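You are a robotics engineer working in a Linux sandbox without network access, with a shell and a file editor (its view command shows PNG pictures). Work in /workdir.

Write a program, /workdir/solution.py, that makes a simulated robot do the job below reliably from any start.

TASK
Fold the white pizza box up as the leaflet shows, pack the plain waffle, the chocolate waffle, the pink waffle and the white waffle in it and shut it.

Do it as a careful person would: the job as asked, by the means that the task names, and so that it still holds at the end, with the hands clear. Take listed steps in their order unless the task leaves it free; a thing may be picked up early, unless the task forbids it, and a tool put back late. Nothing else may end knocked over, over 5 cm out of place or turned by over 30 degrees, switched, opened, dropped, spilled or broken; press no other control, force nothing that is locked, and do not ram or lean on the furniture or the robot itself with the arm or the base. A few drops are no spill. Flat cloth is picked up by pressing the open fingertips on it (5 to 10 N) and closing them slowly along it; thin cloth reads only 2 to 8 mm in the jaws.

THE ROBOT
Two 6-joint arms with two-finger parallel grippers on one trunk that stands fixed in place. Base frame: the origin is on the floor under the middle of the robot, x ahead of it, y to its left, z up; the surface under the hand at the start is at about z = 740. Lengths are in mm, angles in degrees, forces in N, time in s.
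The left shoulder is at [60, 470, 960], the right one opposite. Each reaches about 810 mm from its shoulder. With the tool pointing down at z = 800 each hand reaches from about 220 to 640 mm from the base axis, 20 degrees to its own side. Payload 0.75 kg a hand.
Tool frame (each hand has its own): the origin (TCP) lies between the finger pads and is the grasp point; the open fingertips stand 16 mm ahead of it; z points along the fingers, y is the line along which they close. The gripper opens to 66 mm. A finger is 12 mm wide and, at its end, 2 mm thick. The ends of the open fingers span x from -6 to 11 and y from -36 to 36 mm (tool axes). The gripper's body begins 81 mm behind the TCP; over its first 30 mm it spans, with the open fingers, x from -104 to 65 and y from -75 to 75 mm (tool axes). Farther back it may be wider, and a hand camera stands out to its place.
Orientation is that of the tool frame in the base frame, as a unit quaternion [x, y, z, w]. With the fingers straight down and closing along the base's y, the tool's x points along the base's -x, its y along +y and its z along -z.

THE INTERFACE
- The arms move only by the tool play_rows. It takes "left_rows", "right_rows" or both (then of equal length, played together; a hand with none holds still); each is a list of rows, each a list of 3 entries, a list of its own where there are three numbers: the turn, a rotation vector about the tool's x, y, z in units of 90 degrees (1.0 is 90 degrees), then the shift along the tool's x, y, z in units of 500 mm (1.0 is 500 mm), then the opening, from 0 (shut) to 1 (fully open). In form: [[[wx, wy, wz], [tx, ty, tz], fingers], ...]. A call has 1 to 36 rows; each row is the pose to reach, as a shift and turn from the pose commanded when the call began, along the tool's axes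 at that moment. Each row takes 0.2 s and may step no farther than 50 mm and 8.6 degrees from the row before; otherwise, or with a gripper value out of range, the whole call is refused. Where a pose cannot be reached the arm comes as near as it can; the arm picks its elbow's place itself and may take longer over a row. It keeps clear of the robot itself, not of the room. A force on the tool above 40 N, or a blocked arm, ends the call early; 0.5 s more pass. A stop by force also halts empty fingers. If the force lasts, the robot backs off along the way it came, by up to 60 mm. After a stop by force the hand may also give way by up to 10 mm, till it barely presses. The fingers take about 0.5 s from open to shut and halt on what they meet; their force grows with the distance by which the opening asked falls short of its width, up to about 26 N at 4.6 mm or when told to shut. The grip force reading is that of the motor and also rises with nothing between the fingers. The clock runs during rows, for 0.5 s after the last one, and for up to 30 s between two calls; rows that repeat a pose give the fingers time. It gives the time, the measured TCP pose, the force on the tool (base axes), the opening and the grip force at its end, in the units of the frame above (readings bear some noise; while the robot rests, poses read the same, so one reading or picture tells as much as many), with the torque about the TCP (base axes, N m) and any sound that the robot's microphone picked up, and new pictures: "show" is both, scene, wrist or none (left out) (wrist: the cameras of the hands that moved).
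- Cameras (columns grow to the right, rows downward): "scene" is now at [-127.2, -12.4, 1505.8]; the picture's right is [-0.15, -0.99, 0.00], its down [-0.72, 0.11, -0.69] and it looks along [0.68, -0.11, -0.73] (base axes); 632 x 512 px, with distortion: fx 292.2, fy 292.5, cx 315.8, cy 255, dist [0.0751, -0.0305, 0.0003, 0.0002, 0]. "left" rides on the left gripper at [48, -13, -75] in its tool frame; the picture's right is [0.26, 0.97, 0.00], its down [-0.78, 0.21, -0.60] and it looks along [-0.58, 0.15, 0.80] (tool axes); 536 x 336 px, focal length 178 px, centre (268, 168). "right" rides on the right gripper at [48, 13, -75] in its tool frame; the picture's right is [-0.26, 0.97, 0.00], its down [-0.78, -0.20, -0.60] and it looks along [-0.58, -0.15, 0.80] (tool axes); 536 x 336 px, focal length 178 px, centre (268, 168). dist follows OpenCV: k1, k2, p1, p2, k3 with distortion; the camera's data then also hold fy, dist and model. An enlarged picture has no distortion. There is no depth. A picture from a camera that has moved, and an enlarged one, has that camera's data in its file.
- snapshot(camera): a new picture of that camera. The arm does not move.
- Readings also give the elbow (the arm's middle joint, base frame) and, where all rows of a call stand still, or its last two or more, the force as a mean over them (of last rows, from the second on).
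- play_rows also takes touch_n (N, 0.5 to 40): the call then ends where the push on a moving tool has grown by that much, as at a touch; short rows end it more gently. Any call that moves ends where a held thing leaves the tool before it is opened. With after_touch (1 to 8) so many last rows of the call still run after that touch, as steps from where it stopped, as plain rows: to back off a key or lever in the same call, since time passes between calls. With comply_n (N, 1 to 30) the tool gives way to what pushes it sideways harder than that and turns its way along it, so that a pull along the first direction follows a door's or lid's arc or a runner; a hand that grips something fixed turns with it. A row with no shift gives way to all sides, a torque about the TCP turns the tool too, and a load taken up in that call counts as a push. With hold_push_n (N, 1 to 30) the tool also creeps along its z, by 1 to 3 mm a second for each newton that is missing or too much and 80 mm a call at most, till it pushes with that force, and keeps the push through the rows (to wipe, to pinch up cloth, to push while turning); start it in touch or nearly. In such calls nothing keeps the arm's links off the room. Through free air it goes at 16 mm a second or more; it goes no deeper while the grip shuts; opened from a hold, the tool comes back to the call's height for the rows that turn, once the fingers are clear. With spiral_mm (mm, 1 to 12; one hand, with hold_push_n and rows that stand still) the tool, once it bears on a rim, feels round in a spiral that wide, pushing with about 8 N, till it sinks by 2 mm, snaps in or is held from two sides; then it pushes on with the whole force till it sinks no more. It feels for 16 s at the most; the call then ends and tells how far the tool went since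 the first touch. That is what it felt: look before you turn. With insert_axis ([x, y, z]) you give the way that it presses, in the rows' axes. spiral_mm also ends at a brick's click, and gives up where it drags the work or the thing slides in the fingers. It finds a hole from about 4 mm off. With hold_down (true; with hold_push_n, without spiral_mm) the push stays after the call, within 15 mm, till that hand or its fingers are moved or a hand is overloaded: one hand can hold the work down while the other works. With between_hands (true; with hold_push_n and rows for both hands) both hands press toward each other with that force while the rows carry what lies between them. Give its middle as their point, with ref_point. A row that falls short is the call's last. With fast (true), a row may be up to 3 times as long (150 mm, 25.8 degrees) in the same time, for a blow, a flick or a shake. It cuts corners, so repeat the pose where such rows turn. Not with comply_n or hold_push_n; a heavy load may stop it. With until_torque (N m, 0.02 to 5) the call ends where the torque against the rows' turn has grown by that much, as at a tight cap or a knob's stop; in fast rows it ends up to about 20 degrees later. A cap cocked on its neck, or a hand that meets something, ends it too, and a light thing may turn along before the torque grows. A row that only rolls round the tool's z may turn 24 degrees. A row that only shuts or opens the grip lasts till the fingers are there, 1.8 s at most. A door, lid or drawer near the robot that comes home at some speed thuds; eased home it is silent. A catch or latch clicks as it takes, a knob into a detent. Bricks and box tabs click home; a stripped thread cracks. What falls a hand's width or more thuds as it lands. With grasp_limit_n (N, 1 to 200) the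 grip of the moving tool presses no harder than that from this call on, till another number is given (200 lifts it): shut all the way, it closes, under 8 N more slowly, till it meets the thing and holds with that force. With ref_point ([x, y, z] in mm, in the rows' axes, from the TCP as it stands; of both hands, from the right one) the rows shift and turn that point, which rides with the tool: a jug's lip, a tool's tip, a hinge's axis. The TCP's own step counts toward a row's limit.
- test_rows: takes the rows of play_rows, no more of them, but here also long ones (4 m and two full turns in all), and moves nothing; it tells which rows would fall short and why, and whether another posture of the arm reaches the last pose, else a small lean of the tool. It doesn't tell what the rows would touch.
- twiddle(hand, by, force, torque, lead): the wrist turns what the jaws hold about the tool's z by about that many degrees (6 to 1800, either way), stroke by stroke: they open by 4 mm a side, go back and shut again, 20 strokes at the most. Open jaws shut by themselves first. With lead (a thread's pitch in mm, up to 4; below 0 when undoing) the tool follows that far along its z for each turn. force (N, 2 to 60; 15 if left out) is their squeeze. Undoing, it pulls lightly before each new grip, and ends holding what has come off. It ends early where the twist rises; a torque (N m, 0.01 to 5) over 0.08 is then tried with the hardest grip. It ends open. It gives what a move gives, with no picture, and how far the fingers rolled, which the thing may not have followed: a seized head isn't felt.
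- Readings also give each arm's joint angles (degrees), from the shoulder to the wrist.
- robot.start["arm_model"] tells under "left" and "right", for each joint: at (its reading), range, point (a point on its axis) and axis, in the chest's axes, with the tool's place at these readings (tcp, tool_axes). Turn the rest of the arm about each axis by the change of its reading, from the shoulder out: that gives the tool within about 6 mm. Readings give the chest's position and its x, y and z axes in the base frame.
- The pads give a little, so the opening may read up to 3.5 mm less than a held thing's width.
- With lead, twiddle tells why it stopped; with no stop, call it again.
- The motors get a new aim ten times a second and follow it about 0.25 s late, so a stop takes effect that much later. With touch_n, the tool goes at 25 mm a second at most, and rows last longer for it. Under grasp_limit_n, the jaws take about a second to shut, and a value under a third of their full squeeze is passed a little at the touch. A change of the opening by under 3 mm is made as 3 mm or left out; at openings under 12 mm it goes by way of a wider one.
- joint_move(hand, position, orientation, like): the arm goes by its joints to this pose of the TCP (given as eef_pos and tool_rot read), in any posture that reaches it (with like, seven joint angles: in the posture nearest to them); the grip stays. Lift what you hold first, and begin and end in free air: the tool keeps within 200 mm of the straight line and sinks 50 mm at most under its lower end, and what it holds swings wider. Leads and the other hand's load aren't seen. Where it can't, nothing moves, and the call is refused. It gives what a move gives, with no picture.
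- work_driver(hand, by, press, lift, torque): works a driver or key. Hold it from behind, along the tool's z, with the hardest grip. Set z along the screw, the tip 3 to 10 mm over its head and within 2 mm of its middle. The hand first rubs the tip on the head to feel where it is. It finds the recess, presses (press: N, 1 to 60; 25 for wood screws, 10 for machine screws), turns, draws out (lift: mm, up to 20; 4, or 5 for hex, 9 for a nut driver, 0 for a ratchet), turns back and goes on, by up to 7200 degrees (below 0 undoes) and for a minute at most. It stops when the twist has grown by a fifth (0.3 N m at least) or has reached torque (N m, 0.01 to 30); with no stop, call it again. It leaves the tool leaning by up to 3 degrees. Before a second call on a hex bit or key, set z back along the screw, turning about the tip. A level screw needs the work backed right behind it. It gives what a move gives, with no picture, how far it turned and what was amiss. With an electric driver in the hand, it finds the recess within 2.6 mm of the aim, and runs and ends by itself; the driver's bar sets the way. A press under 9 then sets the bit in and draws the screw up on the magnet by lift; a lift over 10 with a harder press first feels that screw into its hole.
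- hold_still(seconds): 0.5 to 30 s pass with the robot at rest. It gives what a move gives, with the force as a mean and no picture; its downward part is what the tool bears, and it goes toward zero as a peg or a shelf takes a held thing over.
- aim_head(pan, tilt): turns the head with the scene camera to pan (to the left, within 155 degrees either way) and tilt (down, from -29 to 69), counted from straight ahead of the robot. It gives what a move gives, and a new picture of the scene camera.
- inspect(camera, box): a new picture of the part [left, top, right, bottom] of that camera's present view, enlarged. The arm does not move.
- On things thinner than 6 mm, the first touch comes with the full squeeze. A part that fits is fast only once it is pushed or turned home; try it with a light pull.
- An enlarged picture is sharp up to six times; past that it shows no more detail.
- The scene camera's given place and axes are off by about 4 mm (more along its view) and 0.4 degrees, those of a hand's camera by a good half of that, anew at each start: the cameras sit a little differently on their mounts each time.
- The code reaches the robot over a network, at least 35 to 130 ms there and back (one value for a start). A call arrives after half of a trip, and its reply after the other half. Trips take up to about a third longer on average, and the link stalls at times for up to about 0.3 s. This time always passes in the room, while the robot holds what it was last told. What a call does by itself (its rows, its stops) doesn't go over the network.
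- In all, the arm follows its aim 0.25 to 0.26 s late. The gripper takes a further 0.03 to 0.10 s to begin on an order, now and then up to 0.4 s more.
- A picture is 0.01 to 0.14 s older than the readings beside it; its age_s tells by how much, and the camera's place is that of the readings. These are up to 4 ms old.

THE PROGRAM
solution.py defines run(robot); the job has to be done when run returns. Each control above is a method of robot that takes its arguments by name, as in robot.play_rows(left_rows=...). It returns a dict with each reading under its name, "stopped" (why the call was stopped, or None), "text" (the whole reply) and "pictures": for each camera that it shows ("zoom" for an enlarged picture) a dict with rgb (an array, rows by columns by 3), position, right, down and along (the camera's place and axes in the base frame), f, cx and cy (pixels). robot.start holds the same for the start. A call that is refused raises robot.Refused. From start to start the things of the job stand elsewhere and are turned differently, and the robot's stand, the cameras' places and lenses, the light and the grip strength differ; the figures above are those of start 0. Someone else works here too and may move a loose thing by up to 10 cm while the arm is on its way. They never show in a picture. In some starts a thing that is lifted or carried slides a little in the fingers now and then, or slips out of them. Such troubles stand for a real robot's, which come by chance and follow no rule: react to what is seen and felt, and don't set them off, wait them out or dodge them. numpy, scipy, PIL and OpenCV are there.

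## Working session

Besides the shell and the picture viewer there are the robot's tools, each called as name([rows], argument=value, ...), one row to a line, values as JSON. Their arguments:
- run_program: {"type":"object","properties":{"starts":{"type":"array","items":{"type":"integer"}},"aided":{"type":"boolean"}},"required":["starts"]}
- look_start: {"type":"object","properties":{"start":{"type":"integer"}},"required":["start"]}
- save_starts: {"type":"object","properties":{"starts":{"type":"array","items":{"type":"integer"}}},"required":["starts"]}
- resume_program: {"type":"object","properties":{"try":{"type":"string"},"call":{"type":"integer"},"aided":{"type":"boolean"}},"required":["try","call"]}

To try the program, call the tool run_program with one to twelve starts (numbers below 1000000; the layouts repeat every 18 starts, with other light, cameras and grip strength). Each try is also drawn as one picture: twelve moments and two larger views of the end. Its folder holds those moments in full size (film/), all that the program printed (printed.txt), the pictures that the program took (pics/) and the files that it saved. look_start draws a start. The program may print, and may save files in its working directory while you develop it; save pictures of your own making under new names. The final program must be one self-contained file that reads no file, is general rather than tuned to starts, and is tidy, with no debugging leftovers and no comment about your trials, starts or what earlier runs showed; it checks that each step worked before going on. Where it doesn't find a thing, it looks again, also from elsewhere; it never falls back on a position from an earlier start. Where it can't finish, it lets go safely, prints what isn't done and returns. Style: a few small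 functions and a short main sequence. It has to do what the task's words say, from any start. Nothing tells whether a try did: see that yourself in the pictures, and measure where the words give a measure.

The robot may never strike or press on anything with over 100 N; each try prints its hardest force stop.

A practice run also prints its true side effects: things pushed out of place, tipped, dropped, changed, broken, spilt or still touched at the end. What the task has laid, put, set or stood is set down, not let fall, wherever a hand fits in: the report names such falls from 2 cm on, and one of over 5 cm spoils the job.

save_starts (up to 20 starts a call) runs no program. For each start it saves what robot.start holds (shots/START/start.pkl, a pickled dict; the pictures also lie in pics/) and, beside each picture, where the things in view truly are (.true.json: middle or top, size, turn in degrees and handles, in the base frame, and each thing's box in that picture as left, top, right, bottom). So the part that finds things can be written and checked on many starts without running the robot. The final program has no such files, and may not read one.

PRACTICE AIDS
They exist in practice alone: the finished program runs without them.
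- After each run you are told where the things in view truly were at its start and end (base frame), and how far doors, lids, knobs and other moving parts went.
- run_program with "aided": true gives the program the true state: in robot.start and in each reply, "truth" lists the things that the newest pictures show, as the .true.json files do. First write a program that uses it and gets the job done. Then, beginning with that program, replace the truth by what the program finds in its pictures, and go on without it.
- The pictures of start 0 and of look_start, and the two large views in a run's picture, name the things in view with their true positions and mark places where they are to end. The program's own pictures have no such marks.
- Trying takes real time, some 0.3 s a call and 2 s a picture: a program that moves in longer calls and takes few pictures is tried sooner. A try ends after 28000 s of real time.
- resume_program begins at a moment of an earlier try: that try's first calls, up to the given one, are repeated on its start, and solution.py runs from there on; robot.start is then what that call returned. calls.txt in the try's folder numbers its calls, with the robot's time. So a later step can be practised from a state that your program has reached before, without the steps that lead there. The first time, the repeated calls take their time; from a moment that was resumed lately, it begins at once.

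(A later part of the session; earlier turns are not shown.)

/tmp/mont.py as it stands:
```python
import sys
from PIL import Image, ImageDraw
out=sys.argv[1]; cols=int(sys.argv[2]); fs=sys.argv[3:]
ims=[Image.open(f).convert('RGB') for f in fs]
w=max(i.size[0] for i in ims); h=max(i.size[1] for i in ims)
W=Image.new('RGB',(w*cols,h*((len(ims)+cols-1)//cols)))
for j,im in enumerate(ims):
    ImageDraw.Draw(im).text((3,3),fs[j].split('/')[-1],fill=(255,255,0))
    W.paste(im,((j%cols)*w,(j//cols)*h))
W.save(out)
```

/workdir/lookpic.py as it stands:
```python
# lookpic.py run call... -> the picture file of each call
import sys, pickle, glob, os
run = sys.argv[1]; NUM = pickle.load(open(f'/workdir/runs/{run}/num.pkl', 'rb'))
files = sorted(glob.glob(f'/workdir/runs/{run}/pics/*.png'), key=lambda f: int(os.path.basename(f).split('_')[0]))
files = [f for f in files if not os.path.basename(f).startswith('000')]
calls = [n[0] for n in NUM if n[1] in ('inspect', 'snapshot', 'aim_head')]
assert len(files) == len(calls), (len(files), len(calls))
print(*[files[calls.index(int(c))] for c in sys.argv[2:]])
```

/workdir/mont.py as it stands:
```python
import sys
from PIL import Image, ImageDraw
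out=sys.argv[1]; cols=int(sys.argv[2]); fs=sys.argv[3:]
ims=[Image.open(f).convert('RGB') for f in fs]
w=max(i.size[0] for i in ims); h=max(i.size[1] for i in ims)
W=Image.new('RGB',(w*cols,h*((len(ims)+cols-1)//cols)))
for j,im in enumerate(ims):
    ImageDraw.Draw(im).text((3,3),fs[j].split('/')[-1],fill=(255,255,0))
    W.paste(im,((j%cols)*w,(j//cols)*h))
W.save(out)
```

```bash
cd /workdir; awk '/shut the lid/{f=1} f{print}' runs/070_start58/trace.txt | grep -v LOOK | cut -c1-150 | sed -n '28,40p'; python3 mont.py /tmp/m.png 2 $(python3 lookpic.py 070_start58 933 971 614 828); python3 roll_an.py 1 070_start52 070_start53 070_start55 070_start57 070_start58 070_start54 070_start64 | grep -v " cli " | awk '/^==/{printf "\n%s\n",$0; n=0; next} /^--/{next} {n++; if (n>4) printf "%s %s %s %s | ", $3,$4,$5,$6}'
```

```text
      #959 1801s play_ carry<tuck_lid L tip[375.3  27.1 772.1] F[-1.  1.  1.] w0.0 R tip[ 374.1 -131.5  805.4] F[-5. -4.  1.] w44.2 
      #960 1802s play_ carry<tuck_lid L tip[376.7  22.8 778.9] F[-1.  0. -3.] w0.0 R tip[ 372.2 -131.5  801.8] F[-4. -4.  2.] w49.1 
      #961 1804s play_ carry<tuck_lid L tip[376.   22.3 777.7] F[0. 1. 2.] w0.0 R tip[ 370.4 -129.8  788.6] F[-4. -5.  0.] w52.0 
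      #962 1805s play_ carry<tuck_lid L tip[372.2  22.4 775.2] F[2. 0. 3.] w0.0 R tip[ 370.5 -129.7  788.7] F[-3. -2. -0.] w52.0 
      #963 1806s play_ tuck_lid<act L tip[372.8  47.2 776.8] F[ 4. -3. -4.] w0.0 
      #964 1809s play_ rise<tuck_lid L tip[351.4  90.4 944.7] F[ 4. -3. -2.] w0.0 
      #965 1812s play_ rise<tuck_lid R tip[ 347.8 -171.9  940.5] F[ 5.  5. -0.] w52.0 
      #966 1814s joint park<look L tip[292.3 397.7 996.4] F[ 3. -1.  2.] w0.0 
      #967 1815s joint park<look R tip[ 293.  -397.5  996.7] F[3. 2. 1.] w52.0 
      #968 1815s inspe sighting<sighting 
      #969 1815s inspe sighting<sighting 
      #970 1819s aim_h look<achieve 
      #971 1819s inspe sighting<sighting 

== 070_start52
w0 in(-96,71) out(-96,71) F(-2,1) | w16 in(-84,69) out(-98,60) F(-1,2) | w66 in(-81,74) out(-134,35) F(1,3) | w62 in(-79,72) out(-119,25) F(0,3) | w42 in(-70,73) out(-97,42) F(1,-4) | w35 in(-60,66) out(-86,43) F(-0,-4) | w35 in(-56,55) out(-88,41) F(-4,1) | w35 in(-51,47) out(-84,39) F(-3,1) | w32 in(-54,36) out(-86,33) F(-4,1) | w29 in(-53,28) out(-82,27) F(-5,0) | w26 in(-57,20) out(-82,20) F(-5,2) | w20 in(-60,15) out(-80,15) F(-4,2) | w20 in(-61,15) out(-80,14) F(-3,1) | w0 in(-78,10) out(-78,10) F(2,-4) | 
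== 070_start53
w0 in(-94,69) out(-94,69) F(-4,2) | w16 in(-79,74) out(-92,65) F(-1,4) | w66 in(-76,74) out(-129,35) F(-1,5) | w59 in(-79,70) out(-117,25) F(-1,4) | w42 in(-72,69) out(-100,39) F(-2,-4) | w34 in(-67,67) out(-92,45) F(-8,0) | w34 in(-56,60) out(-87,46) F(-6,8) | w34 in(-48,53) out(-81,44) F(-7,11) | w32 in(-47,38) out(-78,34) F(-4,6) | w29 in(-50,27) out(-78,26) F(-4,8) | w25 in(-53,20) out(-78,20) F(-5,8) | w23 in(-54,19) out(-77,19) F(-2,19) | w23 in(-54,19) out(-77,19) F(-3,26) | w21 in(-57,19) out(-78,19) F(5,4) | w20 in(-58,19) out(-78,19) F(0,7) | w18 in(-60,18) out(-78,18) F(-0,1) | w14 in(-65,20) out(-78,20) F(5,0) | 
== 070_start55
w0 in(-100,75) out(-100,75) F(-7,5) | w16 in(-82,76) out(-95,67) F(-1,6) | w66 in(-76,75) out(-129,37) F(-1,6) | w60 in(-77,70) out(-116,25) F(-0,5) | w42 in(-68,69) out(-96,38) F(-2,-1) | w37 in(-59,67) out(-86,42) F(-8,5) | w36 in(-47,62) out(-79,47) F(-6,11) | w33 in(-45,60) out(-77,52) F(-11,20) | w32 in(-44,58) out(-76,54) F(-16,29) | w0 in(-167,25) out(-167,25) F(0,2) | w0 in(-190,2) out(-190,2) F(2,-4) | 
== 070_start57
w0 in(-99,73) out(-99,73) F(-5,2) | w16 in(-80,76) out(-93,66) F(-1,8) | w66 in(-76,74) out(-129,35) F(-1,8) | w60 in(-77,72) out(-116,26) F(-1,6) | w42 in(-69,71) out(-97,39) F(-2,0) | w35 in(-57,67) out(-83,44) F(-1,1) | w35 in(-49,58) out(-81,43) F(-1,7) | w32 in(-51,46) out(-83,38) F(-2,6) | w33 in(-52,38) out(-84,34) F(-1,7) | w27 in(-55,27) out(-82,26) F(-2,5) | w25 in(-54,23) out(-80,23) F(1,6) | w21 in(-56,18) out(-78,18) F(5,10) | w21 in(-58,14) out(-79,14) F(7,6) | w12 in(-65,13) out(-77,13) F(7,-4) | 
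== 070_start58
w0 in(-98,72) out(-98,72) F(-5,3) | w16 in(-81,74) out(-94,65) F(-2,7) | w66 in(-76,73) out(-129,34) F(-0,6) | w60 in(-79,71) out(-117,25) F(-1,5) | w42 in(-68,72) out(-95,41) F(-3,-2) | w36 in(-60,69) out(-87,44) F(-3,1) | w36 in(-46,64) out(-79,48) F(-3,14) | w34 in(-40,59) out(-73,50) F(-3,22) | w32 in(-40,58) out(-71,54) F(-9,33) | w33 in(-39,59) out(-72,55) F(-2,8) | w0 in(-149,39) out(-149,39) F(2,2) | w0 in(-191,1) out(-191,1) F(1,-4) | 
== 070_start54
w0 in(-94,70) out(-94,70) F(-4,3) | w16 in(-79,73) out(-92,64) F(-1,6) | w66 in(-78,73) out(-131,34) F(-2,5) | w60 in(-77,71) out(-116,25) F(-2,4) | w42 in(-72,71) out(-100,40) F(-2,-4) | w36 in(-66,68) out(-93,44) F(-7,-0) | w34 in(-54,61) out(-84,47) F(-5,7) | w34 in(-46,50) out(-79,42) F(-3,7) | w31 in(-47,39) out(-78,35) F(-2,5) | w26 in(-52,28) out(-79,27) F(-4,8) | w23 in(-55,18) out(-78,18) F(-3,7) | w22 in(-56,17) out(-78,17) F(3,13) | w22 in(-56,17) out(-78,17) F(1,17) | w18 in(-60,17) out(-78,17) F(5,2) | w13 in(-64,17) out(-78,17) F(-0,11) | w8 in(-71,17) out(-79,17) F(4,0) | 
== 070_start64
w0 in(-95,70) out(-95,70) F(-5,2) | w16 in(-81,72) out(-94,62) F(-1,3) | w66 in(-78,73) out(-131,34) F(-0,4) | w60 in(-78,70) out(-117,24) F(-2,2) | w42 in(-71,71) out(-99,40) F(-3,-4) | w35 in(-66,68) out(-92,45) F(-5,-0) | w35 in(-54,61) out(-85,46) F(-7,7) | w32 in(-49,52) out(-80,43) F(-6,10) | w31 in(-47,37) out(-78,33) F(-2,7) | w28 in(-49,29) out(-77,28) F(-2,3) | w28 in(-50,26) out(-77,25) F(3,7) | w24 in(-53,18) out(-77,18) F(-2,5) | w22 in(-54,17) out(-76,17) F(-0,15) | w22 in(-54,16) out(-76,16) F(3,18) | w20 in(-56,16) out(-76,16) F(7,0) | w19 in(-58,16) out(-77,16) F(3,3) | w12 in(-65,17) out(-76,17) F(-0,0) | 
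```

View /tmp/m.png

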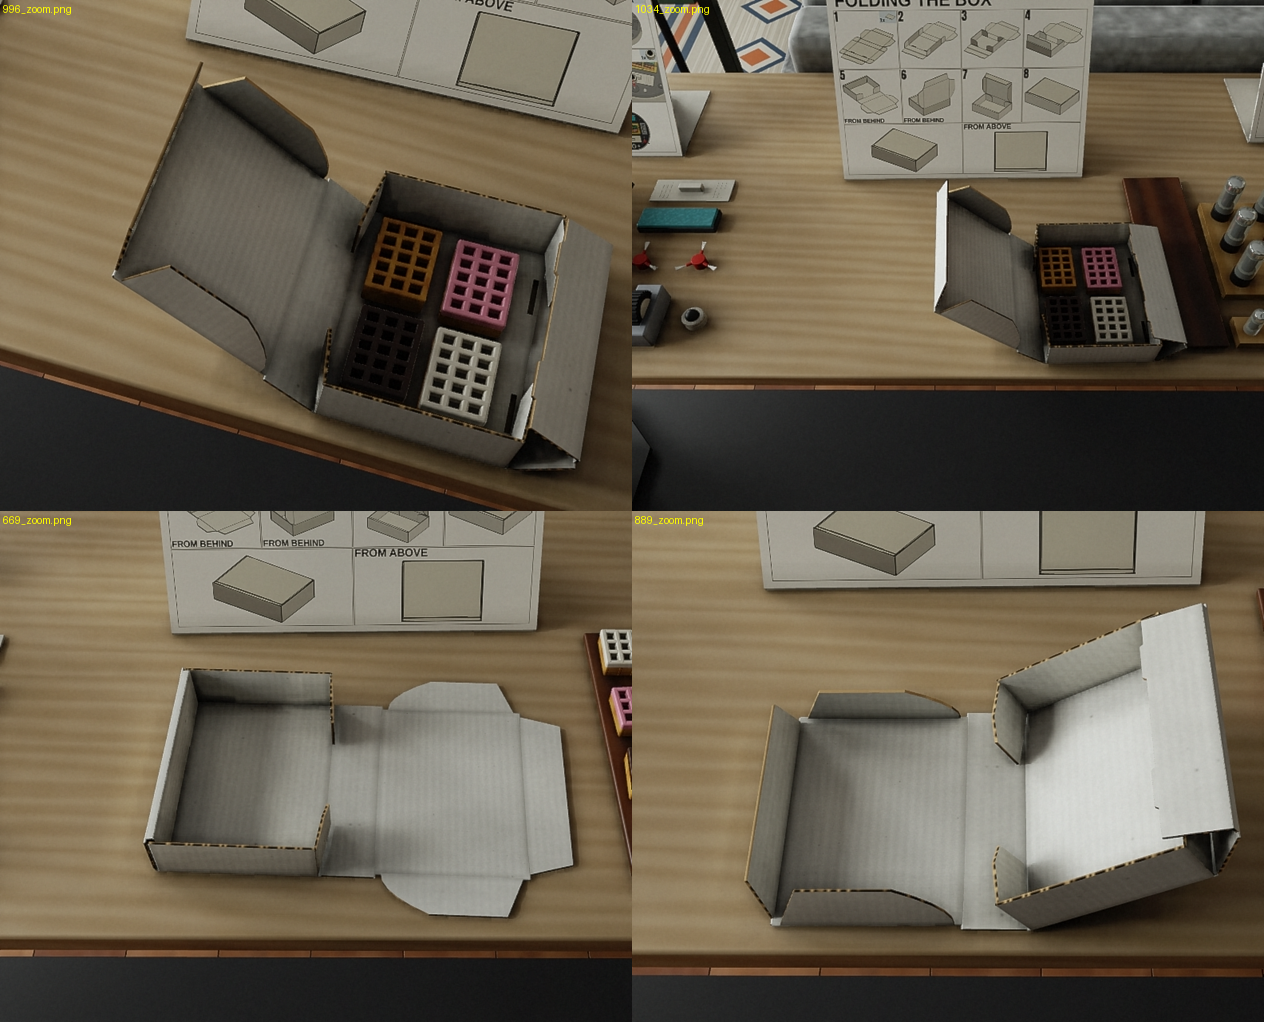

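```bash
cd /workdir && wc -l src/*.py && cat src/01*.py src/02*.py src/03*.py
```

```text
   85 src/01_geometry.py
   66 src/02_cameras.py
   65 src/03_blank.py
  252 src/04_arms.py
  228 src/05_box.py
  121 src/06_measuring.py
   90 src/07_planning.py
  150 src/08_moves.py
  239 src/09_folding.py
   94 src/10_lid.py
  149 src/11_waffles.py
   50 src/12_main.py
 1589 total
"""Folds the pizza box as its leaflet shows, packs the four waffles and shuts the lid.

Lengths are in mm, angles in degrees, forces in N. The box frame has its origin on the table under the
middle of the box's floor, x across the box and y from the front wall toward the lid.
"""
import copy
from collections import namedtuple
from contextlib import suppress
from itertools import cycle, product

import cv2
import numpy as np
from scipy.ndimage import gaussian_filter, map_coordinates
from scipy.optimize import least_squares
from scipy.spatial.transform import Rotation

TABLE = 740.0
CARD = 3.0
PLATFORM = np.array([180.0, 833.0])    # the front and the top of the robot's own body
X, Y, UP = np.eye(3)


class Trouble(Exception):
    """A step that could not be finished."""


class Slip(Trouble):
    """What lay between the fingers has left them."""


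# ---------------------------------------------------------------- geometry

def vec(*values):
    return np.array(values, float)


def unit(v):
    return np.asarray(v, float) / np.linalg.norm(v, axis=-1, keepdims=True)


def capped(v, most):
    return v * min(1, most / (np.linalg.norm(v) + 1e-9))


def spin(degrees):
    return Rotation.from_rotvec(degrees, degrees=True).as_matrix()


def spin_of(R):
    return Rotation.from_matrix(R).as_rotvec(degrees=True)


def turn(axis, degrees):
    (x, y, z), c, s = axis, np.cos(np.radians(degrees)), np.sin(np.radians(degrees))
    return c * np.eye(3) + s * np.array([[0, -z, y], [z, 0, -x], [-y, x, 0]]) + (1 - c) * np.outer(axis, axis)


def wrap(degrees):
    return (degrees + 180) % 360 - 180


def polar(degrees):
    return np.cos(np.radians(degrees)), np.sin(np.radians(degrees))


def bearing(v):
    return np.degrees(np.arctan2(v[1], v[0]))


def attitude(along, closing):
    """The tool orientation whose fingers point `along` and close as nearly as may be along `closing`."""
    z = unit(along)
    y = unit(closing - np.dot(closing, z) * z)
    return np.column_stack([np.cross(y, z), y, z])


def leaning(toward, lean, roll=0):
    """Fingers leaning from straight down toward a bearing, closing across it but for the roll."""
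    return turn(UP, toward) @ turn(Y, 180 - lean) @ turn(UP, roll)


def course_of(table):
    """A table whose first column counts steps, filled in step by step."""
    table = np.array(table, float)
    return np.column_stack([np.interp(np.arange(table[-1, 0] + 1), table[:, 0], part) for part in table.T[1:]])
# ---------------------------------------------------------------- cameras

class View:
    """A picture with its camera."""

    def __init__(self, picture):
        self.rgb = picture["rgb"]
        self.place = vec(*picture["position"])
        self.axes = np.column_stack([picture[k] for k in ("right", "down", "along")])
        self.focal = vec(picture["f"], picture.get("fy", picture["f"]))
        self.centre = vec(picture["cx"], picture["cy"])
        self.bend = (0, 0) if picture.get("dist") is None else picture["dist"][:2]
        self.size = vec(*self.rgb.shape[1::-1])
        self.light = gaussian_filter(np.log(self.rgb[..., 2] + 15.0), 0.7)
        self.paleness = self.light - 0.6 * gaussian_filter(np.log(self.rgb[..., 0] + 15.0), 0.7)

    def seen_from(self, place, axes):
        other = copy.copy(self)
        other.place, other.axes = place, axes
        return other

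    def nudged(self, by):
        return self.seen_from(self.place + by[:3], spin(by[3:]) @ self.axes)

    def pixel(self, points):
        d = (points - self.place) @ self.axes
        xy = d[..., :2] / np.maximum(d[..., 2:], 1)
        r2 = (xy ** 2).sum(-1, keepdims=True)
        return xy * (1 + self.bend[0] * r2 + self.bend[1] * r2 ** 2) * self.focal + self.centre

    def shows(self, pixels, margin=3):
        return ((pixels > margin) & (pixels < self.size - 1 - margin)).all(-1)

    def from_above(self, xs, ys, z):
        """The picture laid out on the level plane at height z, rows along xs and columns along ys."""
        grid = np.stack(np.broadcast_arrays(xs[:, None], ys[None], z), -1)
        return cv2.remap(self.rgb, self.pixel(grid).astype(np.float32), None, cv2.INTER_LINEAR)

    def normals(self, points, along, outward):
        """Where points of edges lie in the picture, and the way across each edge there."""
        at = self.pixel(points)
        tangent = unit(self.pixel(points + 0.5 * along) - at + 1e-9)
        across = tangent[:, ::-1] * [1, -1]
        side = np.sign(((self.pixel(points + 0.5 * outward) - at) * across).sum(1, keepdims=True))
        return at, across * side

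    def edges(self, at, across, reach, image=None):
        """The nearby places where the picture falls from light to dark, and which of them were found."""
        steps = np.linspace(-reach, reach, 33)
        line = at[:, None] + across[:, None] * steps[:, None]
        image = self.light if image is None else image
        drop = sample(image, line - 0.8 * across[:, None]) - sample(image, line + 0.8 * across[:, None])
        lit = np.exp(sample(self.light, line - 2 * across[:, None]))
        best = (drop * lit ** 1.5).argmax(1)
        each = np.arange(len(at))
        return line[each, best], (drop[each, best] > 0.04) & (best > 0) & (best < 32) & self.shows(at)


def sample(image, pixels):
    return map_coordinates(image, [pixels[..., 1], pixels[..., 0]], order=1, mode="nearest")


def misses(view, points, found, across):
    return ((view.pixel(points) - found) * across).sum(1)


# ---------------------------------------------------------------- the flat blank

HALF_OUTLINE = [(42, -183.5), (44, -186.7), (74, -186.7), (76, -183.5), (101.5, -183.5), (104, -135.5), (104, -129),
                (108, -129), (110, -135.4), (145, -135.4), (155, -115.4), (155, -75.7), (157, -75.7), (157, 75.7),
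                (155, 75.7), (155, 113), (145, 133), (110, 133), (102.4, 136), (110, 137), (120, 143), (132, 158),
                (144.5, 182), (144.5, 254), (102.4, 270), (102.4, 277.2), (97.5, 277.2), (86, 317.8)]
OUTLINE = np.array(HALF_OUTLINE + [(-x, y) for x, y in HALF_OUTLINE[::-1]])
SLOTS = [np.array([(a, -74.7), (a, -70), (b, -70), (b, -74.7)]) for a, b in ((41, 77), (-77, -41))]


def rim(polygon, step=5.0):
    """Points along a polygon's longer edges, with the directions along the edge and out of the polygon."""
    points, along = [], []
    for a, b in zip(polygon, np.roll(polygon, -1, 0)):
        length = np.linalg.norm(b - a)
        for t in np.arange(2.5, length - 2.4, step) if length > 4.5 else ():
            points.append((*(a + (b - a) * t / length), CARD))
            along.append((*(b - a) / length, 0))
    return np.array(points), np.array(along), np.cross(along, UP)


BLANK_RIM = [np.concatenate(part) for part in zip(rim(OUTLINE), *(rim(slot, 3) for slot in SLOTS))]


def placed(pose, points):
    """Box-frame points in the base frame, for a pose (x, y, yaw) of the box."""
    return np.asarray(points, float) @ turn(UP, pose[2]).T + vec(pose[0], pose[1], TABLE)


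def rim_at(pose):
    R = turn(UP, pose[2]).T
    return placed(pose, BLANK_RIM[0]), BLANK_RIM[1] @ R, BLANK_RIM[2] @ R


def rough_blank(view):
    """The pose at which the blank's outline best matches a pale patch on the table."""
    cell = 3.0
    xs, ys = np.arange(-130, 1000, cell), np.arange(-560, 720, cell)
    blue = view.from_above(xs, ys, TABLE + CARD)[..., 2].astype(np.float32)
    middle = blue[(xs > 260) & (xs < 580)][:, (ys > -200) & (ys < 380)]
    card = np.percentile(middle, 85)
    paleness = np.clip((blue / card - 0.72) / 0.2, 0, 1).astype(np.float32)
    best = (-1, None)
    for yaw in range(0, 360, 3):
        shape = np.zeros((240, 240), np.uint8)
        corners = OUTLINE @ turn(UP, yaw)[:2, :2].T / cell + 120
        cv2.fillPoly(shape, [np.round(corners[:, ::-1] * 16).astype(np.int32)], 1, shift=4)
        inside = (shape - cv2.erode(shape, np.ones((9, 9)))).astype(np.float32)
        outside = (cv2.dilate(shape, np.ones((9, 9))) - shape).astype(np.float32)
        score = cv2.matchTemplate(paleness, inside / inside.sum() - outside / outside.sum(), cv2.TM_CCORR)
        row, column = np.unravel_index(score.argmax(), score.shape)
        if score.max() > best[0]:
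            best = (score.max(), vec(xs[row + 120], ys[column + 120], yaw))
    return best[1]


def fit_rim(view, pose, reaches):
    """The pose that lays the blank's outline on the picture's edges."""
    for reach in reaches:
        at, across = view.normals(*rim_at(pose))
        found, ok = view.edges(at, across, reach)
        if ok.any():
            pose = least_squares(lambda p: misses(view, placed(p, BLANK_RIM[0][ok]), found[ok], across[ok]), pose,
                                 loss="cauchy", f_scale=max(0.5, reach / 5)).x
    return pose
```

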